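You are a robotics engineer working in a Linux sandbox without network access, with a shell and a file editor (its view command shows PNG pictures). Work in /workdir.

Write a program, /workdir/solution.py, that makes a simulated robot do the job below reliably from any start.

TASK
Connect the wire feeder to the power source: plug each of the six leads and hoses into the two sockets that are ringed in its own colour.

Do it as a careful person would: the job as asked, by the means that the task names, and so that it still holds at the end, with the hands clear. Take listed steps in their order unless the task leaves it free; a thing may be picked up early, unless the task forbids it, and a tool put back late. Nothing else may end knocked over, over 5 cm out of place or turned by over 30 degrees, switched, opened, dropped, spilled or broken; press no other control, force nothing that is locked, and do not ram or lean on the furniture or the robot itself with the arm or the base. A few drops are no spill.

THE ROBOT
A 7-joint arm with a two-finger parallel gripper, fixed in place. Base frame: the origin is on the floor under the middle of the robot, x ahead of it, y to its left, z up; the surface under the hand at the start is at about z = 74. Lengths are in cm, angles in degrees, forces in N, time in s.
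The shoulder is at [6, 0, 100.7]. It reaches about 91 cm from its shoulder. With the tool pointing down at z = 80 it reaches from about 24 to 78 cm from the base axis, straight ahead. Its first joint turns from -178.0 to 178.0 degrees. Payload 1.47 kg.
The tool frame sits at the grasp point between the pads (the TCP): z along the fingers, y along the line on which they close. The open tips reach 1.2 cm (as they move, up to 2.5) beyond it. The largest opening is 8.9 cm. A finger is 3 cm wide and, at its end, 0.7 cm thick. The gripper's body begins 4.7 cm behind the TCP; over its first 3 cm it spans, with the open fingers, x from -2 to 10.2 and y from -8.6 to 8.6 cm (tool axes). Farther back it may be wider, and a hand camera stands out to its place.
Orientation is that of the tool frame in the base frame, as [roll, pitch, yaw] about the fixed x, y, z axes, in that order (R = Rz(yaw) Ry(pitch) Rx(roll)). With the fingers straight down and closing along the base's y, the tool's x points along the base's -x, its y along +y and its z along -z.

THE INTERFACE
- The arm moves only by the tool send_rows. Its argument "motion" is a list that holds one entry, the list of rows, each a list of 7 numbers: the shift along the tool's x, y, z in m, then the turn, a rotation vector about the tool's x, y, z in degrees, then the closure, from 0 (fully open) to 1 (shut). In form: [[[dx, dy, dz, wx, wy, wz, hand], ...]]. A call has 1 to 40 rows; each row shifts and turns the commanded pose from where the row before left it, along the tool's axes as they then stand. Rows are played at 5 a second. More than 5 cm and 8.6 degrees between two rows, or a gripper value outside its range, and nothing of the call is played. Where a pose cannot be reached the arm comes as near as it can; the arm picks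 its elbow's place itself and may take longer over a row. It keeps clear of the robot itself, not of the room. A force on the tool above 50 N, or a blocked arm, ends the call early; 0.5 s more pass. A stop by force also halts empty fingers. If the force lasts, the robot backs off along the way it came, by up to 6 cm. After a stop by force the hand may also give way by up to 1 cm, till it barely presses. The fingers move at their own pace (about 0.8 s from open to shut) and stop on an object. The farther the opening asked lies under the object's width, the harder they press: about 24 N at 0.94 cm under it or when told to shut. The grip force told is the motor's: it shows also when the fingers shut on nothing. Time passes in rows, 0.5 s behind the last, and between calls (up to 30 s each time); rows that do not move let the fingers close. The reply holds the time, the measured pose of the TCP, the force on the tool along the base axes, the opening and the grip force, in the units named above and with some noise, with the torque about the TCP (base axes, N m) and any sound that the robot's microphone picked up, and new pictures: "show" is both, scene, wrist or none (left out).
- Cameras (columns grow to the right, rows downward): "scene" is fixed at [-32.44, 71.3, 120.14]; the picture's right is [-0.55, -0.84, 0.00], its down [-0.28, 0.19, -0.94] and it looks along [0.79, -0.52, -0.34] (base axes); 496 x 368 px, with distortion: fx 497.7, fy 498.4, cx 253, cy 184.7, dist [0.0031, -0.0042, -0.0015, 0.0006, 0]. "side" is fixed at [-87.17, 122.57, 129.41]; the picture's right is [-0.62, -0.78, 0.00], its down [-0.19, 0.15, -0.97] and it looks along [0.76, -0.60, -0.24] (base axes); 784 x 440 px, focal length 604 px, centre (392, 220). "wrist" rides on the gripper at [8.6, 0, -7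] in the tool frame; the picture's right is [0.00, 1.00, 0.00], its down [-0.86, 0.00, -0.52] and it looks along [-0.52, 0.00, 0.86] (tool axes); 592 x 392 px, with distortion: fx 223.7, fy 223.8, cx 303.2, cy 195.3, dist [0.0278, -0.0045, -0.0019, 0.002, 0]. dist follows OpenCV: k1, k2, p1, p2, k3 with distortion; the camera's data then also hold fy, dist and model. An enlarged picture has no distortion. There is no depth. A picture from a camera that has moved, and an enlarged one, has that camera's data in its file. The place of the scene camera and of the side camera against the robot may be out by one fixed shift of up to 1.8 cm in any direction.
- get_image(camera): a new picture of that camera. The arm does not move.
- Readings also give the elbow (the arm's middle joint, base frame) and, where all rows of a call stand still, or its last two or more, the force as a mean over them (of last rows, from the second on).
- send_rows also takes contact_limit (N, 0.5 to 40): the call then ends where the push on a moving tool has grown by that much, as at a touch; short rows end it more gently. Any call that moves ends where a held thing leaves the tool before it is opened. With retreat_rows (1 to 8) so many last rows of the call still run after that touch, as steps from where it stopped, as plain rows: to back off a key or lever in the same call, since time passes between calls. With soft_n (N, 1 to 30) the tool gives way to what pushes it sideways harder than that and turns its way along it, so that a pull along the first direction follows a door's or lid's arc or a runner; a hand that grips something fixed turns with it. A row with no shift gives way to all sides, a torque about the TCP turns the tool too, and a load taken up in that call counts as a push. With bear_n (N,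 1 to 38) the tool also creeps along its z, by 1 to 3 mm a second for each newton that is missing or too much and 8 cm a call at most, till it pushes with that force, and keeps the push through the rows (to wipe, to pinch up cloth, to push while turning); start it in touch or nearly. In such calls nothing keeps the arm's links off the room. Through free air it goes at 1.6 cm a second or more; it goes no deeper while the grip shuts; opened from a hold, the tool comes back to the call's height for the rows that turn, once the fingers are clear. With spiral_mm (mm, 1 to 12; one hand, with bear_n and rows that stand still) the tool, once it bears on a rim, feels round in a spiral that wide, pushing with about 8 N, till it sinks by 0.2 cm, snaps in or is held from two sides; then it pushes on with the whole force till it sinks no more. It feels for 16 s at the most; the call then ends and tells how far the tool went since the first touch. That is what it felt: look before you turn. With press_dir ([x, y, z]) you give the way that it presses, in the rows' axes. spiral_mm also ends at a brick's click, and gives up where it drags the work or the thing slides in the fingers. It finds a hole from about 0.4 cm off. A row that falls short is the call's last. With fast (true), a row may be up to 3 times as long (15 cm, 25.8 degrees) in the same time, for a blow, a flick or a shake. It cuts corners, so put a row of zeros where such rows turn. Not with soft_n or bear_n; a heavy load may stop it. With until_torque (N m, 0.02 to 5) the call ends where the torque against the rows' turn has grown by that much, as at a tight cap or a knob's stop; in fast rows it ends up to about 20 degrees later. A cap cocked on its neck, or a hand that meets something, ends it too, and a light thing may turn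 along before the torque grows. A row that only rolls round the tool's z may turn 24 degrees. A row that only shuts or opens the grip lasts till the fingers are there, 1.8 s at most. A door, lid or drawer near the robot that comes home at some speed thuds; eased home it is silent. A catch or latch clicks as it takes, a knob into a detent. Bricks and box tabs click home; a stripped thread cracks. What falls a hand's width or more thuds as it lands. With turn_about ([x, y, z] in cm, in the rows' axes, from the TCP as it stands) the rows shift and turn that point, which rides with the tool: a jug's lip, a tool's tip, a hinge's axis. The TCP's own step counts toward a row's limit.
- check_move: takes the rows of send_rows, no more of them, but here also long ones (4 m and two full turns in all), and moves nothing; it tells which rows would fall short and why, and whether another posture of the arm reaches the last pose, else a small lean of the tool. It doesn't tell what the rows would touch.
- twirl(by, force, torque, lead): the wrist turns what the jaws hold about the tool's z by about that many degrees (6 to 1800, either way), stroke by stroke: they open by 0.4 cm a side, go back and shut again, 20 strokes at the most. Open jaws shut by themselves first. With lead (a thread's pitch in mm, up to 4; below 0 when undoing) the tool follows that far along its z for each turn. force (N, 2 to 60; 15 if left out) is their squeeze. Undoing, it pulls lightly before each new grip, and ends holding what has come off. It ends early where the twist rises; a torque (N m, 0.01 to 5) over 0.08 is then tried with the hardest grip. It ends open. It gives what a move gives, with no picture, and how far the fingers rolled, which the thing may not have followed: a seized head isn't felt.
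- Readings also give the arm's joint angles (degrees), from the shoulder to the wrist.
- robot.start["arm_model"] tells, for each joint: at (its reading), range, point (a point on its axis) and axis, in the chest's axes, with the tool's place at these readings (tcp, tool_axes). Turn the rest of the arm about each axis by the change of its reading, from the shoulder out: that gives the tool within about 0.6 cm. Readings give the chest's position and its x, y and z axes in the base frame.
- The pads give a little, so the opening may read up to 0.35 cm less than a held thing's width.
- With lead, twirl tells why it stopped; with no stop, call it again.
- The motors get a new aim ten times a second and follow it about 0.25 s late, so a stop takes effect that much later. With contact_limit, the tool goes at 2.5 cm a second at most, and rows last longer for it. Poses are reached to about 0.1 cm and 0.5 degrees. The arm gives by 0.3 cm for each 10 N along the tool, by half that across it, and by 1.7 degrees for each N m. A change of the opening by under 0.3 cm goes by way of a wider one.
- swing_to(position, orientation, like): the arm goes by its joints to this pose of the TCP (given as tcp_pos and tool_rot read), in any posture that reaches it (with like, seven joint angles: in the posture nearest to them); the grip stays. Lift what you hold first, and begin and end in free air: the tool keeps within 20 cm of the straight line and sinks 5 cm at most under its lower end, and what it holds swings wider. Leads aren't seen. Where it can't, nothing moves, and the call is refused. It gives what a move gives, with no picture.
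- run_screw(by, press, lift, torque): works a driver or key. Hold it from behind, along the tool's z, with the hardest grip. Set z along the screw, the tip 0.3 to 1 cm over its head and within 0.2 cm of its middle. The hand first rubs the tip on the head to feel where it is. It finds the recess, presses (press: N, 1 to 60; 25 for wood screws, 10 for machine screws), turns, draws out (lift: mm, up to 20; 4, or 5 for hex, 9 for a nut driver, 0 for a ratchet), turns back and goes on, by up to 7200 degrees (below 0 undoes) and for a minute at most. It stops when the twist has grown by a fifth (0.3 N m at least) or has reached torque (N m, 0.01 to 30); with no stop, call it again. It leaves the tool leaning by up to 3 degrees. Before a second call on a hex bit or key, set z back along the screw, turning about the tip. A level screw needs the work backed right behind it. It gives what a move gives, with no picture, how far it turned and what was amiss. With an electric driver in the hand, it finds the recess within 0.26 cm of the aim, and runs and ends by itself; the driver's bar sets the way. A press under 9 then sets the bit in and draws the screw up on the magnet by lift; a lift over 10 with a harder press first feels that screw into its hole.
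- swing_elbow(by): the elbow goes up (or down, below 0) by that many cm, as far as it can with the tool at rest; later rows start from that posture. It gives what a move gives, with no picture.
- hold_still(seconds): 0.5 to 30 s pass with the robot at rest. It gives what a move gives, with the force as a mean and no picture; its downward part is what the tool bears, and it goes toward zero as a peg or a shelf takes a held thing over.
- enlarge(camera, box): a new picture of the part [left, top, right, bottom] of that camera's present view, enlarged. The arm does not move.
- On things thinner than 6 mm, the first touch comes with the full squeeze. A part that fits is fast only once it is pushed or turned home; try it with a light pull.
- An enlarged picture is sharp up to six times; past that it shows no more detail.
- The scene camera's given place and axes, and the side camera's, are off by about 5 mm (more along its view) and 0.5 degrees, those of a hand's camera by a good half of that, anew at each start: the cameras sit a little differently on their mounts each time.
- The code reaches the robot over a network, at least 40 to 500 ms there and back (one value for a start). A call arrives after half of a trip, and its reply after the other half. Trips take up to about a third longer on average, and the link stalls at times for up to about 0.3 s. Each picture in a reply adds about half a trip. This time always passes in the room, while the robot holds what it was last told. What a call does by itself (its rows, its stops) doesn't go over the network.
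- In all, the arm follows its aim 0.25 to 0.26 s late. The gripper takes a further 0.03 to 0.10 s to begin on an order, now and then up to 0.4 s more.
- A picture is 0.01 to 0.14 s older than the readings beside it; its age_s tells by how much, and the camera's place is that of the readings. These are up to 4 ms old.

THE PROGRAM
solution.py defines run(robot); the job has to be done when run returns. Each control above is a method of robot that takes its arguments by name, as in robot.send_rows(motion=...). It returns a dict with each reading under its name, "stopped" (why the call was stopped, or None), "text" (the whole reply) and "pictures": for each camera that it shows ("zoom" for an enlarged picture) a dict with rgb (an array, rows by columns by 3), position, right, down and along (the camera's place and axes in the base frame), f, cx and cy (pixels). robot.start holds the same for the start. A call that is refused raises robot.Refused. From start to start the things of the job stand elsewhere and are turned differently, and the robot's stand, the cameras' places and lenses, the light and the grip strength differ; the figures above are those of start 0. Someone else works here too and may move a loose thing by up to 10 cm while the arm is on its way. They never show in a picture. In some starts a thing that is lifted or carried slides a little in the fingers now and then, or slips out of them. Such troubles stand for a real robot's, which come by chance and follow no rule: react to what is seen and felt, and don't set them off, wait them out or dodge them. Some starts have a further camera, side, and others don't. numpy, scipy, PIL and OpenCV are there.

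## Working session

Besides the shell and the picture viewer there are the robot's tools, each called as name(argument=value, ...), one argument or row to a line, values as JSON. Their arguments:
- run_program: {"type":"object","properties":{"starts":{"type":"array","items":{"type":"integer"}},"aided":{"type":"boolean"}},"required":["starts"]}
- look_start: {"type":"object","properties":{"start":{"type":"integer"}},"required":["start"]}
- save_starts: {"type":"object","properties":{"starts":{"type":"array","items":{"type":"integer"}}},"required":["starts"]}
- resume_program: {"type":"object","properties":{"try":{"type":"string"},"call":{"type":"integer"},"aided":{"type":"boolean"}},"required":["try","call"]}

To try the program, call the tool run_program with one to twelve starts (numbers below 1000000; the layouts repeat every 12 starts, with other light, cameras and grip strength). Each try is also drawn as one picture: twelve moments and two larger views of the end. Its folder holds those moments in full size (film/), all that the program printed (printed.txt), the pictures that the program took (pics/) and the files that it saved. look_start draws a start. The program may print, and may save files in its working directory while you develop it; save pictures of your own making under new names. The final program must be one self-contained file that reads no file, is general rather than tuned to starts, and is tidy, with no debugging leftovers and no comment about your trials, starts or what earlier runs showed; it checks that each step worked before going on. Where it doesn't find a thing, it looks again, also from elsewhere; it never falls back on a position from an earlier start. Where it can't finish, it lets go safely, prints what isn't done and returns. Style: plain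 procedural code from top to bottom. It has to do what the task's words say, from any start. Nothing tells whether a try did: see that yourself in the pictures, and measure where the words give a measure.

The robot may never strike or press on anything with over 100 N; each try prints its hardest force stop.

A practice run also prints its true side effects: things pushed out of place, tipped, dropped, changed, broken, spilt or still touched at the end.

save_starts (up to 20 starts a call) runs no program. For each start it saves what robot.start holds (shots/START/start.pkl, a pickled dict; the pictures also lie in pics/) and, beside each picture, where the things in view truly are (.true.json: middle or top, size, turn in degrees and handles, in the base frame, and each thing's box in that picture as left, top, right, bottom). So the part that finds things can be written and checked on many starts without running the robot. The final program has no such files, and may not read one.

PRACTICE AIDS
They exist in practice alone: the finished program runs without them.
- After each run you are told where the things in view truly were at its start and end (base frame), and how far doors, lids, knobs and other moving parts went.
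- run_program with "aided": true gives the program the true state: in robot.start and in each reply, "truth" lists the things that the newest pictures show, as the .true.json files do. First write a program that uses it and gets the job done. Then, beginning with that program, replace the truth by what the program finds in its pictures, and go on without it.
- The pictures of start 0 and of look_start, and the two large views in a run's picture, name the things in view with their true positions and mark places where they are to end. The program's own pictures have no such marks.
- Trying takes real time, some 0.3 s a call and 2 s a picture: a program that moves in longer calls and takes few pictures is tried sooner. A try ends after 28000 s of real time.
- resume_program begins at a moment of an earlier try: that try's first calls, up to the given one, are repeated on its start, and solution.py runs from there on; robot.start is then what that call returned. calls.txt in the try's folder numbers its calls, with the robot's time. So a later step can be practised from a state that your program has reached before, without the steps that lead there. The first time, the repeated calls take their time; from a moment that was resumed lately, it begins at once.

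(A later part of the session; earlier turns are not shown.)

View /workdir/v/m.png

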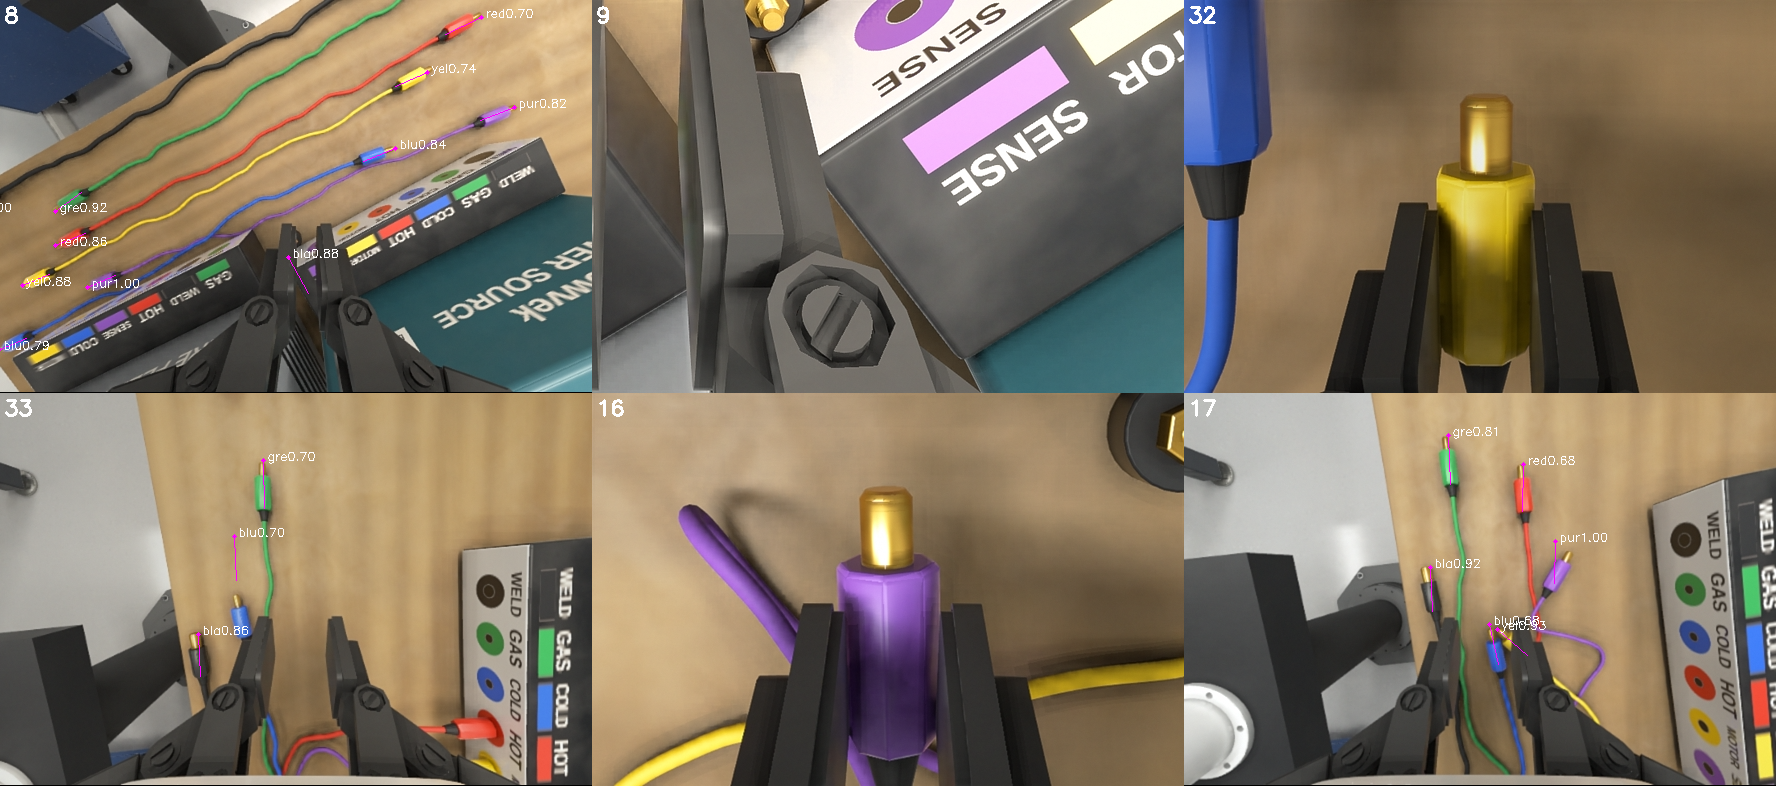

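```bash
cd /workdir && wc -l src/*.py && cat src/a_head.py src/b_motion.py src/c_pictures.py
```

```text
   54 src/a_head.py
  144 src/b_motion.py
  108 src/c_pictures.py
  162 src/d_units.py
  218 src/e_plugs.py
  197 src/f_survey.py
  246 src/g_handling.py
  197 src/h_job.py
 1326 total
"""Plug six leads into the colour-matched sockets of a power source and a wire feeder.

Lengths are in cm and angles in degrees, in the robot's base frame.  The hand works with its
camera on the side of the plug's pin and leans back over the lead, which keeps the wrist far from
its limits and the held plug in view.
"""
import itertools
from types import SimpleNamespace

import cv2
import numpy as np
from scipy import ndimage, optimize
from scipy.spatial.transform import Rotation

COLOURS = ("black", "green", "blue", "red", "yellow", "purple")
WOOD_COLOUR = np.array([1.0, 0.835, 0.62])
UP = np.array([0.0, 0.0, 1.0])

# The robot.
SHOULDER = np.array([6.0, 0.0, 100.7])
CAMERA = np.array([8.6, 0.0, -7.0])     # in the tool frame
ARM_LENGTH, WRIST_OFFSET, HAND_LENGTH = 64.0, 7.6, 26.5
FULL_OPENING = 8.88
TIP_REACH = 2.45            # of the nearly shut fingers, beyond the TCP
FINGER_HALF_WIDTH = 1.5
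FINGER_THICKNESS = 0.7
STIFFNESS = 20.0            # N per cm, of the arm and the pads along a held plug

# The units: a row of sockets on the face of a ledge, in front of a taller case.
SOCKET_HEIGHT = 4.83
SLOTS = 5.0 * (np.arange(6) - 2.5)
RING_RADIUS = 1.8
LEDGE_DEPTH, LEDGE_HALF_WIDTH, LEDGE_HEIGHT = 7.0, 16.7, 8.8
CASE_DEPTH, CASE_HALF_WIDTH, CASE_HEIGHT = 30.0, 17.3, 25.0

# The plugs: a brass pin, a coloured eight-sided body and a black boot, in that order.
BODY_HALF_LENGTH, BODY_RADIUS, CHAMFER = 1.8, 0.89, 0.1
SEATED_LENGTH = 5.0         # of what stands out of a socket
PIN_LENGTH = dict(black=1.8, green=1.6, blue=1.6, red=1.6, yellow=1.4, purple=1.4)
PIN_RADIUS = dict(black=0.6, green=0.4, blue=0.4, red=0.4, yellow=0.5, purple=0.5)
PIN_PLAY = 0.12             # a pin lies this far under the middle of its ring
SLACK_SPAN = 54.0           # from a socket to the far plug of its lead, with the lead still slack

# Handling.
GRIP_TILT = 20.0            # the hand leans back by this much over a plug that is to go in
GRIP_BEHIND = 1.0           # the TCP behind the body's middle, so that the fingers stay off the panel
GRIP_DEPTH = 0.8            # the fingers' lowest corner under the plug's axis
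LEAST_TILT = 13.0           # with less, the camera would meet the case as the plug goes in
CARRY_HEIGHT = 10.0         # of a carried plug over the bench
SEATED_GAP = 0.28           # a plug that stands farther off the panel has not snapped in
PUSH = 25.0                 # N, about twice what a plug needs to snap in
MOST_SETBACKS = 26

S = SimpleNamespace()       # what the program knows so far


# ---------------------------------------------------------------- geometry

def level(heading):
    """The level unit vector with this heading."""
    return np.array([np.cos(np.radians(heading)), np.sin(np.radians(heading)), 0.0])


def heading_of(vector):
    return float(np.degrees(np.arctan2(vector[1], vector[0])))


def wrap(angle):
    return (angle + 180.0) % 360.0 - 180.0


def unit_vector(vector):
    return vector / np.linalg.norm(vector, axis=-1, keepdims=True)


def azimuth(point):
    return heading_of(np.asarray(point) - SHOULDER)


def ramp(value, zero, one):
    return np.clip((value - zero) / (one - zero), 0.0, 1.0)


def hand_axes(heading, tilt, roll=0.0):
    """Tool axes with the camera toward heading, the hand leaning back by tilt and to the right by roll."""
    turn = Rotation.from_euler("ZXY", [heading, roll, -tilt], degrees=True)
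    return turn.as_matrix() @ np.diag([1.0, -1.0, -1.0])


def hand_angles(axes):
    heading, roll, tilt = Rotation.from_matrix(axes @ np.diag([1.0, -1.0, -1.0])).as_euler("ZXY", degrees=True)
    return np.array([heading, -tilt, roll])


def in_reach(position, axes):
    """Whether the wrist joint of a hand at this pose lies within the arm's length of the shoulder."""
    wrist = (position - HAND_LENGTH * axes[:, 2] - SHOULDER) @ axes
    return np.hypot(np.hypot(wrist[0], wrist[1]) - WRIST_OFFSET, wrist[2]) < ARM_LENGTH


def hand_parts(opening):
    """Points on the hand and wrist in the tool frame, one array for each convex part."""
    inner, knuckle = opening / 2.0, 5.6 + 0.34 * opening
    parts = (  # two cross-sections of each: z, then the ranges of x and y
        ((TIP_REACH, -1.55, 1.55, inner, inner + 0.7), (1.3, -1.55, 1.55, inner, inner + 0.7)),
        ((1.3, -1.55, 1.55, inner, inner + 1.4), (-1.7, -1.55, 1.55, inner, inner + 1.4)),
        ((-1.5, -1.55, 1.55, inner, inner + 1.9), (-4.9, -1.2, 1.2, 0.0, knuckle)),
        ((-4.9, -1.2, 1.2, 0.0, knuckle), (-7.5, -1.2, 1.2, 0.0, 5.2)),
        ((-4.4, -2.5, 2.5, 0.0, 5.2), (-15.0, -3.8, 3.8, 0.0, 5.0)),
        ((-8.4, -5.8, -3.0, 0.0, 2.6), (-12.6, -5.8, -3.0, 0.0, 2.6)),
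        ((-6.7, 8.2, 9.6, 0.0, 1.5), (-8.9, 7.4, 11.2, 0.0, 1.5)),
        ((-8.9, 7.4, 11.2, 0.0, 1.5), (-13.0, 3.5, 6.0, 0.0, 1.0)),
        ((-15.0, -4.0, 4.0, 0.0, 5.3), (-31.0, -5.0, 5.0, 0.0, 5.3)))
    clouds = []
    for (near, far), side in itertools.product(parts, (1.0, -1.0)):
        sections = np.linspace(near, far, int(abs(far[0] - near[0]) / 1.2) + 2)
        clouds.append(np.array([(x, side * y, z) for z, x0, x1, y0, y1 in sections for x in (x0, x1) for y in (y0, y1)]))
    return clouds


# ---------------------------------------------------------------- moving

def measured_pose():
    return np.array(S.reply["tcp_pos"], float), Rotation.from_euler("xyz", S.reply["tool_rot"], degrees=True).as_matrix()


def poses_through(stops, step=4.0):
    """Poses from the commanded one through (position, angles) stops; the hand never turns past the wrist's back."""
    position, here = S.position, hand_angles(S.axes)
    turn = wrap(here[0] - azimuth(position))
    if abs(turn) > 120.0 and turn * S.reply["joint angles"][6] > 0.0:
        turn -= 360.0 * np.sign(turn)
    here[0] = azimuth(position) + turn
    poses = []
    for goal, angles in stops:
        angles = np.array([azimuth(goal) + wrap(angles[0] - azimuth(goal)), *angles[1:]])
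        count = int(max(1, np.ceil(np.linalg.norm(goal - position) / step), np.ceil(np.abs(angles - here).sum() / 8.0)))
        poses += [(position + share * (goal - position), hand_axes(*(here + share * (angles - here))))
                  for share in np.arange(1, count + 1) / count]
        position, here = goal, angles
    return poses


def play(poses, **options):
    """Send the hand through these poses and keep track of the commanded one; tells whether it got there."""
    for first in range(0, len(poses), 40):
        rows = []
        for position, axes in poses[first:first + 40]:
            turn = Rotation.from_matrix(S.axes.T @ axes).as_rotvec(degrees=True)
            rows.append([*map(float, (position - S.position) @ S.axes / 100.0), *map(float, turn), S.closure])
            S.position, S.axes = position, axes
        S.reply = S.robot.send_rows(motion=[rows], **options)
        position, axes = measured_pose()
        give = np.linalg.norm(S.reply["wrist_force"]) / STIFFNESS
        lag = Rotation.from_matrix(S.axes.T @ axes).as_rotvec(degrees=True)
        if S.reply["stopped"] or np.linalg.norm(position - S.position) > 0.8 + give or np.linalg.norm(lag) > 4.0 + 5.0 * give:
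            S.position, S.axes = position, axes
            return False
        if give < 0.13:     # rows are relative, so in free air the readings keep the reckoning from drifting
            S.position, S.axes = (S.position + position) / 2.0, S.axes @ Rotation.from_rotvec(lag / 2.0, degrees=True).as_matrix()
    return True


def move(*stops, step=4.0, **options):
    return play(poses_through(stops, step), **options)


def shift(offset, step=4.0, **options):
    return move((S.position + offset, hand_angles(S.axes)), step=step, **options)


def stand(rows=1, **options):
    return play([(S.position, S.axes)] * rows, **options)


def closure_for(opening):
    return float(np.clip(1.0 - opening / FULL_OPENING, 0.0, 1.0))


def set_opening(opening):
    S.closure = closure_for(opening)
    stand()


def swing(position, angles):
    """Go by the joints to a pose in free air, with the elbow up."""
    side = azimuth(position)
    like = [side, 0.0, 0.0, 115.0, 0.0, 40.0, float(np.clip(wrap(side - angles[0]), -170.0, 170.0))]
    orientation = Rotation.from_matrix(hand_axes(*angles)).as_euler("xyz", degrees=True)
    try:
        S.reply = S.robot.swing_to(position=list(map(float, position)), orientation=list(map(float, orientation)), like=like)
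    except S.robot.Refused:
        return False
    S.position, S.axes = measured_pose()
    if S.reply["stopped"] or np.linalg.norm(S.position - position) > 0.5:
        return False
    S.position, S.axes = np.array(position, float), hand_axes(*angles)
    return True


# ---------------------------------------------------------------- pictures

def as_view(picture, hand):
    """A wrist picture with its lens, the hand's pose and a map of how well each pixel fits each colour."""
    lens = np.array([[picture["f"], 0.0, picture["cx"]], [0.0, picture.get("fy", picture["f"]), picture["cy"]], [0.0, 0.0, 1.0]])
    view = SimpleNamespace(rgb=np.asarray(picture["rgb"]), lens=lens, dist=np.array(picture.get("dist", [0.0] * 5), float),
                           hand=hand, opening=S.reply["width"], given_place=np.array(picture["position"], float),
                           given_axes=np.array([picture["right"], picture["down"], picture["along"]], float))
    view.maps = colour_maps(view.rgb)
    return remount(view, S.mount)


def remount(view, mount):
    """Correct the camera's given pose by a shift and a turn along its own axes."""
    view.place = view.given_place + mount[:3] @ view.given_axes
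    view.axes = Rotation.from_rotvec(mount[3:], degrees=True).as_matrix() @ view.given_axes
    return view


def look(at=None):
    """A picture from the wrist; with points to look at, an enlarged one that holds them."""
    if at is None:
        stand(show="wrist")
        S.wrist = as_view(S.reply["pictures"]["wrist"], measured_pose())
        return S.wrist
    height, width = S.wrist.rgb.shape[:2]
    position, axes = measured_pose()
    pixels = project(S.wrist, (at - position) @ axes @ S.wrist.hand[1].T + S.wrist.hand[0])
    low, high = pixels.min(axis=0), pixels.max(axis=0)
    size = np.array([width, height]) * np.clip(np.max((high - low) / [width, height]), 1.0 / 6.0, 1.0)
    corner = np.clip((low + high - size) / 2.0, 0.0, np.array([width, height]) - size)
    reply = S.robot.enlarge(camera="wrist", box=[int(v) for v in (*corner, *(corner + size))])
    return as_view(reply["pictures"]["zoom"], (position, axes))


def balanced(rgb):
    """Hue, saturation and value of a picture, with its colour cast taken out by the look of the wooden bench."""
    image = cv2.GaussianBlur(rgb.astype(np.float32) / 255.0, (0, 0), 0.6)
    hue, saturation, value = cv2.split(cv2.cvtColor(image, cv2.COLOR_RGB2HSV))
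    wood = (np.abs(hue - 33.0) < 12.0) & (np.abs(saturation - 0.38) < 0.22) & (np.abs(value - 0.62) < 0.32)
    if wood.mean() > 0.05:
        pixels = image[wood & (saturation > 0.75 * np.percentile(saturation[wood], 80))]
        gains = WOOD_COLOUR / np.median(pixels / pixels[:, :1], axis=0)
        S.gains = (gains / gains.mean()).astype(np.float32)
    return cv2.split(cv2.cvtColor(image * S.gains, cv2.COLOR_RGB2HSV))


def colour_maps(rgb):
    """For each colour of lead, and for brass, wood and the light panel, how well each pixel fits it, from 0 to 1."""
    hue, saturation, value = balanced(rgb)
    gleam = ramp(value, 0.6, 0.9)       # a highlight keeps a thing's hue but pales it

    def near_hue(middle, spread):
        return ramp(np.abs(wrap(hue - middle)), spread + 3.0, spread - 3.0)

    def coloured(least):
        return ramp(saturation, least - 0.07, least + 0.07) * ramp(value, 0.15, 0.3)

    maps = dict(red=near_hue(0.0, 19.0) * coloured(0.42 - 0.17 * gleam),
                yellow=near_hue(61.0, 18.0) * coloured(0.45 - 0.2 * gleam * ramp(hue, 46.0, 51.0)),
                green=near_hue(128.0, 40.0) * coloured(0.26), blue=near_hue(223.0, 24.0) * coloured(0.33),
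                purple=near_hue(283.0, 33.0) * coloured(0.25),
                black=ramp(value, 0.85, 0.68) * ramp(saturation - 0.012 / (value + 0.01), 0.23, 0.13),
                dark=ramp(value, 0.48, 0.33),
                brass=np.maximum(near_hue(42.0, 18.0) * coloured(0.54), near_hue(55.0, 12.0) * ramp(value, 0.85, 0.95) * coloured(0.15)),
                wood=near_hue(34.0, 9.0) * ramp(np.abs(saturation - 0.39), 0.22, 0.14),
                panel=ramp(saturation, 0.3, 0.2) * ramp(value, 0.3, 0.42))
    return {name: fit.astype(np.float32) for name, fit in maps.items()}


def project(view, points):
    """Pixels of points (any leading shape); far outside the picture for points that the lens cannot see."""
    local = (points - view.place) @ view.axes.T
    depth = np.maximum(local[..., 2], 1e-3)
    x, y = np.clip(local[..., 0] / depth, -2.0, 2.0), np.clip(local[..., 1] / depth, -2.0, 2.0)
    k1, k2, p1, p2, k3 = view.dist
    r2 = x * x + y * y
    radial = 1.0 + r2 * (k1 + r2 * (k2 + r2 * k3))
    x, y = x * radial + 2 * p1 * x * y + p2 * (r2 + 2 * x * x), y * radial + p1 * (r2 + 2 * y * y) + 2 * p2 * x * y
    return np.stack([view.lens[0, 0] * x + view.lens[0, 2], view.lens[1, 1] * y + view.lens[1, 2]], axis=-1)


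def rays(view, pixels):
    flat = cv2.undistortPoints(np.array(pixels, float).reshape(-1, 1, 2), view.lens, view.dist).reshape(-1, 2)
    return unit_vector(np.c_[flat, np.ones(len(flat))] @ view.axes)


def at_height(view, pixels, height):
    """Where the rays through these pixels meet a level plane."""
    directions = rays(view, pixels)
    return view.place + directions * ((height - view.place[2]) / np.minimum(directions[:, 2:], -1e-3))


def sample(image, pixels, outside=0.0):
    return ndimage.map_coordinates(image, [pixels[..., 1].ravel(), pixels[..., 0].ravel()], order=1,
                                   cval=outside).reshape(pixels.shape[:-1])


def covered_by(view, clouds, margin):
    """The pixels that these convex clouds of points cover."""
    mask = np.zeros(view.rgb.shape[:2], np.uint8)
    for cloud in clouds:
        cloud = cloud[(cloud - view.place) @ view.axes[2] > 1.0]
        if len(cloud) > 3:
            cv2.fillConvexPoly(mask, cv2.convexHull(np.round(project(view, cloud)).astype(np.int32)), 1)
    return ndimage.maximum_filter(mask, 2 * int(margin) + 1) > 0
```

```bash
cd /workdir && cat src/f_survey.py src/h_job.py
```

```text
# ---------------------------------------------------------------- getting about and looking round

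def room_for_hand(position, axes, opening=3.0):
    return room_from_units(position + np.vstack(hand_parts(opening)) @ axes.T, seated_plugs=True).min()


def cleared(position, angles):
    """The nearest position toward the robot where the hand, turned this way, has room and is within reach."""
    for _ in range(25):
        if room_for_hand(position, hand_axes(*angles)) < 1.5:
            position = position - level(S.bench.heading)
        elif not in_reach(position, hand_axes(*angles)):
            position = position - level(azimuth(position))
        else:
            break
    return position


def travel(position, angles, step=4.0):
    """Go to a pose in free air by a way that keeps off the units; tells whether the hand got there."""
    for attempt in range(2):
        here = hand_angles(S.axes)
        wanted = min(1.5, room_for_hand(S.position, S.axes) - 0.2, room_for_hand(position, hand_axes(*angles)) - 0.2)
        turns = wrap(here[0] - azimuth(S.position)), wrap(angles[0] - azimuth(position))
        for detour in (0.0, 3.0, 6.0, 10.0, 15.0):
            away = -detour * level(S.bench.heading)
            stops = [(S.position + away, here), (position + away, angles), (position, angles)]
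            if turns[0] * turns[1] < 0.0 and min(np.abs(turns)) > 30.0 and max(np.abs(turns)) < 150.0:
                halfway = (S.position + position) / 2.0 + away
                stops.insert(1, (halfway, (azimuth(halfway), 10.0, 0.0)))
            poses = poses_through(stops if detour else stops[1:-1], step)
            if min(room_for_hand(*pose) for pose in poses) > wanted:
                break
        if play(poses + poses[-1:]):
            return True
        if attempt or S.reply["stopped"] or S.closure == 1.0 or not reset_posture():
            return False


def reset_posture():
    """Bring the arm to its plain posture in the open, in front of the units."""
    position = SHOULDER * [1.0, 1.0, 0.0] + 34.0 * level(azimuth(S.position)) + (S.table + 30.0) * UP
    move((position, hand_angles(S.axes)))
    return room_for_hand(S.position, S.axes) > 8.0 and swing(position, (azimuth(position), 0.0, 0.0))


def go_above(point, heading, height, tilt=25.0):
    """Put the camera this high above a point, or as near to that as the units allow."""
    angles = (azimuth(point) + np.clip(wrap(heading - azimuth(point)), -140.0, 140.0), tilt, 0.0)
    return travel(cleared(point + height * UP - hand_axes(*angles) @ CAMERA, angles), angles)


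def rough_rows():
    """Rows of sockets in the pictures of the start; the hand's camera is the better judge of their distance."""
    rows = []
    for camera, picture in S.reply["pictures"].items():
        for row in find_rows(as_view(picture, measured_pose())):
            row.score *= 1.0 if camera == "wrist" else 0.9
            rows.append(row)
    return rows


def take_units(units):
    """Work with these units from now on."""
    S.units = units
    if len(units) == 2:
        S.bench = SimpleNamespace(middle=(units[0].middle + units[1].middle) / 2.0, heading=heading_of(units[0].middle - units[1].middle) - 90.0)
    elif units:
        S.bench = units[0]


def search_units(rough):
    """Look in front of the roughly placed units, then beside them, then all round, till both rows are plainly seen."""
    rows = []
    take_units(rough)
    side = -np.sign(S.reply["joint angles"][6])
    places = [(on_unit(unit, -21.0, 0.0, 0.0), unit.heading + 90.0 * side) for unit in rough[::int(side)]]
    places += [(on_unit(unit, -21.0, 22.0 * way, 0.0), unit.heading + 90.0 * way) for unit in rough for way in (1.0, -1.0)]
    places += [(np.array([*SHOULDER[:2], S.table + SOCKET_HEIGHT]) + 35.0 * level(way), way + 90.0) for way in (90.0, 55.0, 20.0, -15.0, -50.0)]
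    for point, heading in places:
        go_above(point, heading, 32.0, tilt=31.0)
        rows += find_rows(look())
        found = best_rows(rows)
        if len(found) == 2 and min(unit.score for unit in found) > 0.87:
            break
        take_units(best_rows(found + [unit for unit in rough if all(np.linalg.norm(unit.middle - row.middle) > 31.0 for row in found)]))
    take_units(found)
    return len(found) == 2


def bench_views(depth=-16.0):
    """Wide views from above, from end to end of the bench, beginning at the end that the hand faces."""
    side = np.sign(wrap(hand_angles(S.axes)[0] - S.bench.heading))
    views = []
    for along in (27.0 * side, 2.0 * side, -2.0 * side, -27.0 * side):
        go_above(on_unit(S.bench, depth, along, 0.0), S.bench.heading + 90.0 * np.sign(along), 29.0, tilt=31.0)
        views.append(look())
    return views


def panel_view(unit):
    """A view of a unit's rings from close by, with the hand rolled toward them."""
    side = 1.0 if unit is S.units[0] else -1.0
    angles = (unit.heading + 90.0 * side, 25.0, -40.0 * side)
    travel(cleared(on_unit(unit, -12.0, -3.0 * side, 7.0), angles), angles)
    return look()


def find_units(rough):
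    """Find and measure both units and note the plugs round them; tells whether that worked."""
    for depth in (-16.0, -20.0, -13.0):
        if search_units(rough):
            first, second = S.units[::int(np.sign(wrap(hand_angles(S.axes)[0] - S.bench.heading)))]
            views = [panel_view(first), *bench_views(depth), panel_view(second)]
            if measure_units(views):
                S.table = S.units[0].middle[2] - SOCKET_HEIGHT
                take_units(S.units)
                worst = 1.0
                for unit in S.units:
                    fits = np.sort([ring_colours(view, unit) for view in views], axis=0)[-2:].mean(axis=0)
                    slots, colours = optimize.linear_sum_assignment(-fits)
                    unit.colours, worst = [COLOURS[index] for index in colours], min(worst, fits[slots, colours].min())
                if worst > 0.5:
                    for view in views[1:-1]:
                        note_plugs(view)
                    return True
        rough, S.mount = S.units, np.zeros(6)
    return False


def open_sockets(colour):
    return [unit for unit in S.units if colour not in unit.filled]


def note_plugs(view):
    """Bring the list of loose plugs up to date with a wide view."""
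    colours = [colour for colour in COLOURS if open_sockets(colour)]
    found = find_plugs(loose_things(view), colours, view.place, 34.0)
    kept = []
    for plug in S.plugs:
        ends = plug.middle + np.array([[-3.5], [0.0], [3.5]]) * plug.axis
        in_view = sample(view.maps["seen"], project(view, ends)).min() > 0.5 and not hidden_by_units(view, ends).any()
        if not in_view or np.linalg.norm((plug.middle - view.place)[:2]) > 0.75 * (view.place[2] - plug.middle[2]):
            kept.append(plug)
    S.plugs = []
    for plug in sorted(kept + found, key=lambda plug: -plug.score - 0.3 * (plug.score > 0.65 and any(plug is new for new in found))):
        rivals = [other for other in S.plugs if other.colour == plug.colour]
        apart = all(np.linalg.norm((other.middle - plug.middle)[:2]) > (3.0 if other.colour == plug.colour else 1.3)
                    and np.linalg.norm((other.middle - plug.middle + 2.6 * (other.axis - plug.axis))[:2]) > 0.9 for other in S.plugs)
        if plug.score > 0.4 and apart and len(rivals) < len(open_sockets(plug.colour)) and np.linalg.norm(plug.middle - SHOULDER) < 85.0:
            S.plugs.append(plug)


def forget(plug):
    S.plugs = [other for other in S.plugs if other is not plug]


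def survey(depth):
    views = bench_views(depth)
    for view in views:
        note_plugs(view)
    return views


def lies_free(view, plug):
    """Whether there is bare bench for wide open fingers on both sides of a plug."""
    along, across = np.meshgrid(np.linspace(-2.0, 1.0, 16), np.linspace(BODY_RADIUS + 0.2, 2.2, 8))
    sides = plug.middle - 0.4 * UP + along[..., None] * plug.axis + np.array([across, -across])[..., None] * np.cross(UP, plug.axis)
    return sample(view.maps["wood"], project(view, sides)).mean(axis=(1, 2)).min() > 0.95


def inspect(plug):
    """Find a noted plug again and measure it from two sides; gives it with a wide view of its surroundings, or None."""
    aside = level(heading_of(plug.axis) + 90.0)
    aside *= np.sign((on_unit(S.bench, -18.0, 0.0, 0.0) - plug.middle) @ level(S.bench.heading) * (aside @ level(S.bench.heading)) + 1e-6)
    go_above(plug.middle + 8.0 * aside, heading_of(plug.axis), 27.0)
    wide = look()
    note_plugs(wide)
    near = [other for other in S.plugs if other.colour == plug.colour and np.linalg.norm(other.middle - plug.middle) < 14.0]
    if not near:
        return None
    plug = min(near, key=lambda other: np.linalg.norm(other.middle - plug.middle))
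    forget(plug)
    go_above(plug.middle, heading_of(plug.axis), 20.0, tilt=GRIP_TILT)
    close = loose_things(look(at=plug.middle + 6.5 * np.array([level(heading_of(plug.axis) + turn) for turn in (0.0, 90.0, 180.0, 270.0)])))
    seen = max(find_plugs(close, [plug.colour], plug.middle, 9.0), key=lambda other: other.score, default=None)
    if seen is None or seen.score < 0.4:
        return None
    views = [wide, close] if np.linalg.norm(seen.middle - plug.middle) < 2.5 else [close]
    plug = refine_plug(views, seen)
    if plug.score < 0.25:
        return None
    plug.score, plug.lies_free = seen.score, lies_free(close, plug)
    S.plugs.append(plug)
    return plug, wide


# ---------------------------------------------------------------- the job

def other_end(plug):
    return next((other for other in S.plugs if other.colour == plug.colour and other is not plug), None)


def unit_for(plug):
    """The unit that this end of a lead goes to, chosen so that the lead gets no curl."""
    units, other = open_sockets(plug.colour), other_end(plug)
    if len(units) == 1 or other is None:
        return min(units, key=lambda unit: np.linalg.norm(socket_of(unit, plug.colour) - plug.middle))
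    this, that, chord = (wrap(heading_of(way) - S.bench.heading) for way in (plug.axis, other.axis, other.middle - plug.middle))
    bend = wrap(chord - this - 180.0) + wrap(that - chord) - that + this
    return units[0] if bend > 0.0 else units[1]


def setbacks_of(plug, way=None):
    """How often a go at this plug, in this way or in any, has left it lying about where it lies now."""
    return sum(colour == plug.colour and way in (None, used) and np.linalg.norm(place - plug.middle) < 3.0 for colour, place, used in S.setbacks)


def cost_of(plug):
    """The lowest goes first: plugs that seated leads would cover, and whose own lead covers or drags no other plug."""
    unit = unit_for(plug)
    cost = float(room_from_units(plug.middle[None])[0]) + 0.03 * np.linalg.norm(plug.middle - S.position)
    cost += 12.0 * ramp(abs(in_unit(S.bench, plug.middle)[1]), 30.0, 38.0)
    for other in S.plugs:
        if other is not plug:
            depth, left, _ = in_unit(unit, other.middle)
            toward_middle = (left - socket_left(unit, plug.colour)) * (-1.0 if unit is S.units[0] else 1.0)
            cost += 14.0 * (depth > -17.0 and -5.0 < toward_middle < 13.0)
    if other_end(plug) is not None:
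        cost += 0.5 * max(0.0, np.linalg.norm(socket_of(unit, plug.colour) - other_end(plug).middle) - SLACK_SPAN)
    return cost + 12.0 * setbacks_of(plug) ** 2 + 20.0 * (plug.score < 0.55)


def connect(plug, wide):
    """Take a plug to its socket; if it won't go in, lay it down again."""
    grip, unit = None if hemmed_in(plug) else grip_to_insert(plug), unit_for(plug)
    if grip is None:
        return "no room"
    if not take_hold(grip, (1.6, 2.05)):
        return "missed"
    hold, heading = hold_on(plug), heading_of(plug.axis)
    if rise(grip.lift) and insert(unit, hold):
        unit.filled.add(plug.colour)
        forget(plug)
        return "plugged in"
    if holding(0.15):
        rise(UP)
        spot = free_spot(wide, plug.colour, plug.middle, heading)
        put_down(spot, heading, float(np.clip(hold.lean, 10.0, 30.0)))
    else:
        spot = S.position * [1.0, 1.0, 0.0] + S.table * UP
        let_go()
    plug.middle = spot + BODY_RADIUS * UP
    return "put back"


def fetch_by_body(plug, wide):
    """Lay a plug down where it has room, pointing a way that the hand can take it from."""
    grip = None if hemmed_in(plug) else upright_grip(plug, 2.25, 29.0)
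    if grip is None:
        return "no room"
    turn = wrap(heading_of(plug.axis) - azimuth(plug.middle))
    change = np.clip(turn, -115.0, 115.0) - turn
    spot = free_spot(wide, plug.colour, plug.middle, heading_of(plug.axis) + change)
    if not fetch(grip, (1.4, 2.9), spot, grip.angles[0] + change):
        return "missed"
    plug.middle, plug.axis = spot + BODY_RADIUS * UP, level(heading_of(plug.axis) + change)
    return "moved"


def fetch_by_lead(plug, wide):
    """Draw a plug that cannot be gripped into the open by its lead."""
    behind = plug.middle - 4.6 * plug.axis
    go_above(behind - 3.0 * plug.axis, heading_of(plug.axis), 21.0, tilt=GRIP_TILT)
    grip = grip_on_lead(loose_things(look()), plug.colour, behind)
    if grip is None:
        return "no room"
    spot = free_spot(wide, plug.colour, plug.middle, heading_of(plug.axis))
    if not fetch(grip, (0.15, 1.3), spot + (grip.position - plug.middle) * [1.0, 1.0, 0.0], grip.angles[0]):
        return "missed"
    plug.middle = spot + BODY_RADIUS * UP
    return "moved"


def work_on(noted):
    """One go at a plug: plug it in, or else move it to a better place; the way least tried here comes first."""
    found = inspect(noted)
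    if found is None:
        S.setbacks.append((noted.colour, noted.middle, inspect))
        return
    plug, wide = found
    place = plug.middle
    for way in sorted((connect, fetch_by_body, fetch_by_lead), key=lambda way: setbacks_of(plug, way)):
        outcome = way(plug, wide)
        if outcome != "no room":
            break
    if outcome != "plugged in":
        S.setbacks.append((plug.colour, place, insert if outcome == "put back" else way))


def missing_colours():
    """The colours with more empty sockets than loose plugs."""
    return {colour for colour in COLOURS if len(open_sockets(colour)) > sum(plug.colour == colour for plug in S.plugs)}


def draw_in(colour, views):
    """Bring the far part of a lead into the open, for a plug that hangs over the bench's edge or lies hidden."""
    ends = [socket_of(unit, colour) for unit in S.units if colour in unit.filled] + [plug.middle for plug in S.plugs if plug.colour == colour]
    end = ends[0] if ends else S.bench.middle
    far = max((stretch for view in views for stretch in find_lead(view, colour)), key=lambda stretch: np.linalg.norm(stretch.middle - end), default=None)
    if far is None or np.linalg.norm(far.middle - end) < 15.0:
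        return
    heading = min(heading_of(far.axis), heading_of(-far.axis), key=lambda way: abs(wrap(way - azimuth(far.middle))))
    go_above(far.middle, heading, 21.0, tilt=GRIP_TILT)
    grip = grip_on_lead(loose_things(look()), colour, far.middle)
    if grip is None or not take_hold(grip, (0.15, 1.3)):
        return
    span = 0.9 * np.linalg.norm(grip.position - end)
    depth, left, _ = in_unit(S.bench, end)
    side = np.sign(in_unit(S.bench, grip.position)[1] - left)
    spot = on_unit(S.bench, -10.0, np.clip(left + side * np.sqrt(max(span ** 2 - (depth + 10.0) ** 2, 0.0)), -35.0, 35.0), -SOCKET_HEIGHT)
    shift(3.0 * UP)
    travel(cleared(on_unit(S.bench, -12.0, left, min(0.7 * span, 22.0)), grip.angles), grip.angles, step=2.0)
    put_down(spot, grip.angles[0], grip.angles[1])


def connect_all():
    """Work on the loose plugs one by one, and look round whenever one of them is missing."""
    given_up, depths = set(), itertools.cycle((-20.0, -12.0, -16.0))
    while len(S.setbacks) < MOST_SETBACKS:
        if missing_colours() - given_up:
            views = survey(next(depths))
            for colour in missing_colours() - given_up:
                searches = sum(colour == name and way is survey for name, _, way in S.setbacks)
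                S.setbacks.append((colour, S.bench.middle, survey))
                if searches >= 5:
                    given_up.add(colour)
                elif searches:
                    draw_in(colour, views)
            continue
        plugs = [plug for plug in S.plugs if open_sockets(plug.colour) and setbacks_of(plug) < 6]
        if not plugs:
            break
        work_on(min(plugs, key=cost_of))


def socket_gaps(unit):
    """For each colour, how far the plug in this unit's socket stands off the panel; None for an empty socket."""
    gaps = {}
    for colours in (unit.colours[3:], unit.colours[:3]):
        middle = np.mean([seated_plug(unit, colour, 1.0).middle for colour in colours], axis=0)
        go_above(middle, unit.heading, 19.0, tilt=GRIP_TILT)
        view = look(at=middle + 8.0 * np.array([level(unit.heading + 90.0), level(unit.heading - 90.0)]))
        gaps.update({colour: seat_gap(view, unit, colour) for colour in colours})
    return gaps


def check_sockets():
    """Look at every socket, push home the plugs that stand proud and note which sockets are filled."""
    for unit in S.units:
        gaps = socket_gaps(unit)
        for _ in range(2):
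            proud = [colour for colour, gap in gaps.items() if gap is not None and gap > SEATED_GAP]
            for colour in proud:
                reseat(unit, colour, gaps[colour])
            if proud:
                gaps = socket_gaps(unit)
        unit.filled = {colour for colour, gap in gaps.items() if gap is not None}
        unit.proud = {colour for colour in unit.filled if gaps[colour] > SEATED_GAP}


def run(robot):
    S.robot, S.reply, S.closure = robot, robot.start, closure_for(1.0)
    S.position, S.axes = measured_pose()
    S.mount, S.gains, S.table = np.zeros(6), np.ones(3, np.float32), 74.0
    S.units, S.plugs, S.setbacks = [], [], []
    S.bench = SimpleNamespace(heading=azimuth(S.position))
    if not find_units(best_rows(rough_rows())):
        print("Not done: the two rows of sockets were not found, so no lead is plugged in.")
        return

    for _ in range(3):
        connect_all()
        check_sockets()
        if len(S.setbacks) >= MOST_SETBACKS or not any(open_sockets(colour) for colour in COLOURS):
            break

    go_above(on_unit(S.bench, -14.0, 0.0, 0.0), S.bench.heading, 28.0, tilt=5.0)
    for unit, name in zip(S.units, ("left", "right")):
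        for colour in COLOURS:
            if colour not in unit.filled - unit.proud:
                print(f"Not done: the {colour} lead is not fully plugged into the {name} unit.")
```

```bash
cd /workdir && cat src/g_handling.py
```

```text
# ---------------------------------------------------------------- taking hold

def tips_below(tilt):
    """How far the fingers' lowest corner lies under the TCP."""
    return TIP_REACH * np.cos(np.radians(tilt)) + FINGER_HALF_WIDTH * np.sin(np.radians(abs(tilt)))


def plan_grip(plug, tilt, roll, opening, turned=False):
    """The hand's pose to grip a plug's body, as deep as the floor lets the fingers go."""
    angles = (heading_of(plug.axis) + 180.0 * turned, tilt, roll)
    axes, floor = hand_axes(*angles), floor_under(plug.middle[None])[0]
    lift = axes @ [np.sin(np.radians(tilt)), 0.0, -np.cos(np.radians(tilt))]
    position = plug.middle - GRIP_BEHIND * tilt / GRIP_TILT * level(angles[0]) + (tips_below(tilt) - GRIP_DEPTH) * lift
    outer = opening / 2.0 + FINGER_THICKNESS
    corners = position + np.array([(x, y, TIP_REACH) for x in (-FINGER_HALF_WIDTH, FINGER_HALF_WIDTH) for y in (-outer, outer)]) @ axes.T
    rise = max(0.0, floor + 0.05 - corners[:, 2].min()) / lift[2]
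    return SimpleNamespace(position=position + rise * lift, angles=angles, lift=lift, opening=opening, depth=GRIP_DEPTH - rise)


def grip_has_room(grip):
    axes = hand_axes(*grip.angles)
    return (abs(wrap(grip.angles[0] - azimuth(grip.position))) < 150.0 and in_reach(grip.position + 2.0 * grip.lift, axes)
            and min(room_for_hand(grip.position + rise * grip.lift, axes, grip.opening) for rise in (0.4, 2.0, 4.0)) > 0.3)


def hemmed_in(plug):
    """Whether another plug lies where a finger would come down."""
    for other in S.plugs:
        offsets = other.middle - plug.middle + np.linspace(-1.8, 1.8, 7)[:, None] * other.axis
        if other is not plug and np.any((np.abs(offsets @ plug.axis + 0.4) < 1.6) & (np.abs(offsets @ np.cross(UP, plug.axis)) < 2.35)):
            return True
    return False


def grip_to_insert(plug):
    """The least rolled grip with which the plug can go straight to its socket; None if there is no room for one."""
    slants = itertools.product((GRIP_TILT, 30.0), (0.0, 5.0, 10.0, 14.0, 18.0, 22.0, 25.0), (1.0, -1.0))
    for tilt, roll, side in sorted(slants, key=lambda slant: 0.5 * slant[0] + slant[1]):
        grip = plan_grip(plug, tilt, side * roll, 2.9 if plug.lies_free and roll < 6.0 else 2.25)
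        if grip_has_room(grip):
            return grip
    return None


def upright_grip(thing, opening, most_roll):
    """A nearly upright grip on a plug or a stretch of lead, either way round and rolled as little as can be."""
    ways = sorted((False, True), key=lambda turned: abs(wrap(heading_of(thing.axis) + 180.0 * turned - azimuth(thing.middle))) > 125.0)
    for roll, side, tilt, turned in itertools.product(np.linspace(0.0, most_roll, 6), (1.0, -1.0), (0.0, 10.0, 20.0), ways):
        grip = plan_grip(thing, tilt, side * roll, opening, turned)
        if grip_has_room(grip):
            return grip
    return None


def grip_on_lead(view, colour, near):
    """A grip on the lead of this colour where it lies free, close to a point; None if there is no room for one."""
    stretches = [stretch for stretch in find_lead(view, colour) if np.linalg.norm(stretch.middle - near) < 14.0
                 and all(np.linalg.norm(stretch.middle - plug.middle) > 3.6 for plug in S.plugs if plug.colour == colour)]
    for stretch in sorted(stretches, key=lambda stretch: np.linalg.norm(stretch.middle - near) / 10.0 - stretch.score):
        grip = upright_grip(stretch, 1.7, 12.0)
        if grip is not None:
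            return grip
    return None


def take_hold(grip, widths):
    """Go down, shut the fingers and check that they hold a thing of the right width; if not, let go again."""
    S.closure = closure_for(grip.opening)
    if not travel(grip.position + 3.0 * grip.lift, grip.angles):
        return False
    move((grip.position, grip.angles), step=0.4, contact_limit=6.0)
    if grip.depth - (measured_pose()[0] - grip.position) @ grip.lift > -0.15:
        set_opening(0.0)
        if widths[0] < S.reply["width"] < widths[1]:
            return True
    let_go(grip.lift, grip.opening + 0.3)
    return False


def rise(way):
    """Go up to the carrying height, setting out along this way."""
    angles, first = hand_angles(S.axes), S.position + 2.5 * way
    second = first + max(0.0, S.table + CARRY_HEIGHT + 2.0 - first[2]) * UP
    return play(poses_through([(first, angles), (cleared(second, angles), angles)], step=1.8))


def let_go(way=UP, opening=2.9):
    set_opening(opening)
    rise(way)


def holding(least=1.4):
    return S.reply["width"] > least


def free_spot(view, colour, near, heading):
    """The nearest place to a point where a plug with this heading would lie on bare bench, with room for the hand."""
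    scale = 2
    points, maps = plan_of(view, near, 20.0, 0.4, scale)
    x, y = np.meshgrid(*[np.arange(-5 * scale, 5 * scale + 1) / scale] * 2)
    zone = (np.abs(x * level(heading)[0] + y * level(heading)[1]) <= 3.5) & (np.abs(y * level(heading)[0] - x * level(heading)[1]) <= 2.5)
    free = cv2.filter2D(np.minimum(maps["wood"] + maps[colour], 1.0), -1, zone / zone.sum(), borderType=cv2.BORDER_CONSTANT)
    radius = np.linalg.norm((points - SHOULDER)[..., :2], axis=-1)
    cost = (70.0 * (1.0 - free) + np.linalg.norm((points - near)[..., :2], axis=-1) + 30.0 * (points[..., 2] > S.table + 1.0)
            + 10.0 * np.maximum(0.0, 8.5 - room_from_units(points, seated_plugs=True)) + 4.0 * np.maximum(0.0, np.abs(radius - 48.0) - 21.0))
    cost += 3.0 * np.maximum(0.0, -19.0 - in_unit(S.bench, points)[0])
    for unit in S.units:
        if colour in unit.filled:
            cost += 5.0 * np.maximum(0.0, np.linalg.norm(points - socket_of(unit, colour), axis=-1) - SLACK_SPAN)
    return points[np.unravel_index(np.argmin(cost), cost.shape)] * [1.0, 1.0, 0.0] + S.table * UP


def put_down(spot, heading, tilt):
    """Lay what the fingers hold on the bench at a spot, and let go."""
    angles = (heading, tilt, 0.0)
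    if travel(cleared(spot + max(7.0, S.position[2] - spot[2]) * UP, angles), angles, step=2.5):
        travel(cleared(spot + (tips_below(tilt) + 2.5) * UP, angles), angles, step=2.0)
    if holding(0.15):
        shift((floor_under(S.position[None])[0] + tips_below(tilt) + 0.1 - S.position[2]) * UP, step=0.4, contact_limit=4.0)
    let_go()


def fetch(grip, widths, spot, heading):
    """Move a plug or its lead to a better place; tells whether the fingers got hold of it."""
    if not take_hold(grip, widths):
        return False
    shift(4.0 * grip.lift, step=1.0)
    put_down(spot, heading, grip.angles[1])
    return True


# ---------------------------------------------------------------- plugging in

def along_plug(lean):
    """The way that a held plug points, in the tool frame."""
    return np.array([np.cos(np.radians(lean)), 0.0, np.sin(np.radians(lean))])


def measure_hold(hold):
    """Look at how the plug sits between the fingers; tells whether it can go into a socket like that."""
    position, axes = measured_pose()
    view = look(at=position + (hold.middle + np.array([[-3.0], [4.9]]) * along_plug(hold.lean)) @ axes.T)
    fits = [fit_held_plug(view, hold.colour, hold.middle, hold.lean + change, spin)
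            for change, spin in itertools.product((0.0, -6.0, 6.0, -12.0, 12.0), (0.0, np.pi / 8.0))]
    hold.middle, hold.lean, share = max(fits, key=lambda fit: fit[2] - 0.012 * abs(fit[1] - hold.lean))
    ahead_of_fingers = (hold.middle - [FINGER_HALF_WIDTH, 0.0, TIP_REACH]) @ along_plug(hold.lean) + BODY_HALF_LENGTH
    return share > 0.22 and LEAST_TILT - 3.0 < hold.lean < 42.0 and ahead_of_fingers > -0.4


def pose_at_socket(unit, hold, gap):
    """The hand's pose that puts the held plug in line with its socket, its body this far off the panel."""
    angles = (unit.heading, max(hold.lean, LEAST_TILT), 0.0)
    front = hold.middle + BODY_HALF_LENGTH * along_plug(hold.lean)
    return socket_of(unit, hold.colour) - PIN_PLAY * UP - gap * level(unit.heading) - hand_axes(*angles) @ front, angles


def gap_left(unit, hold):
    return float((pose_at_socket(unit, hold, 0.0)[0] - measured_pose()[0]) @ level(unit.heading))


def push_home(unit, hold):
    """Push the held plug into its socket; tells whether it snapped in."""
    move(pose_at_socket(unit, hold, -0.3 - PUSH / STIFFNESS), step=0.25, contact_limit=PUSH)
    return "snap" in S.reply["text"]


def feel_home(unit, hold):
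    """Touch the socket's rim, feel round for the hole and push; tells whether the plug snapped in."""
    move(pose_at_socket(unit, hold, PIN_LENGTH[hold.colour] - 0.6), step=0.2, contact_limit=3.0)
    stand(5, bear_n=13.0, spiral_mm=6.0, press_dir=[float(part) for part in level(unit.heading) @ S.axes])
    S.position, S.axes = measured_pose()
    if "snap" not in S.reply["text"] and gap_left(unit, hold) < PIN_LENGTH[hold.colour] - 0.3:
        shift(2.6 * level(unit.heading), step=0.25, contact_limit=PUSH)
    return "snap" in S.reply["text"]


def grip_at_socket(unit, colour, gap):
    """The full grip on a plug that stands this far out of its socket."""
    plug = seated_plug(unit, colour, gap)
    return plug, plan_grip(plug, GRIP_TILT, 0.0, 3.0)


def regrip_and_push(unit, hold):
    """Take a fuller grip on a plug that has entered but sticks, and push it home."""
    plug, grip = grip_at_socket(unit, hold.colour, max(gap_left(unit, hold), 0.0) + 0.3)
    set_opening(grip.opening)
    play(poses_through([(grip.position, grip.angles)] * 2, step=0.5))
    set_opening(0.0)
    if holding():
        push_home(unit, hold_on(plug))


def holds_fast(unit):
    """Pull lightly on the plug, in small steps; tells whether it stayed in."""
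    inward = level(unit.heading)
    for _ in range(6):
        pull = float(np.array(S.reply["wrist_force"]) @ inward)
        if pull > 4.5:
            shift(pull / STIFFNESS * inward)
            return True
        play([(S.position - (min(7.0 - pull, 25.0) / STIFFNESS - 0.05) * inward, S.axes)] * 3)
    return False


def release(unit):
    let_go(unit_vector(UP - 0.45 * level(unit.heading)))


def insert(unit, hold):
    """Bring the held plug to its socket, push it home, try it and let go; tells whether it sits."""
    pin = PIN_LENGTH[hold.colour]
    position, angles = pose_at_socket(unit, hold, pin + 2.5)
    if not (travel(position + (CARRY_HEIGHT - SOCKET_HEIGHT) * UP, angles, step=2.5) and move((position, angles), step=1.3)):
        return False
    for seat in (push_home, feel_home, feel_home):
        if not (holding() and measure_hold(hold)):
            return False
        poses = poses_through([pose_at_socket(unit, hold, pin + 0.6)], step=1.0)
        play(poses + poses[-1:])
        snapped = seat(unit, hold)
        entered = snapped or gap_left(unit, hold) < pin - 0.6
        if entered and not snapped and holding():
            regrip_and_push(unit, hold)
        if entered and holding() and holds_fast(unit):
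            release(unit)
            return True
        move(pose_at_socket(unit, hold, pin + 2.5), step=0.5)
    return False


def hold_on(plug):
    """How a plug that has just been gripped sits in the hand."""
    position, axes = measured_pose()
    along = plug.axis @ axes
    return SimpleNamespace(colour=plug.colour, middle=(plug.middle - position) @ axes * [1.0, 0.0, 1.0],
                           lean=float(np.degrees(np.arctan2(along[2], along[0]))))


def reseat(unit, colour, gap):
    """Grip a plug that stands proud of its socket and push it home."""
    plug, grip = grip_at_socket(unit, colour, gap)
    if take_hold(grip, (1.5, 2.2)):
        push_home(unit, hold_on(plug))
        release(unit)
```

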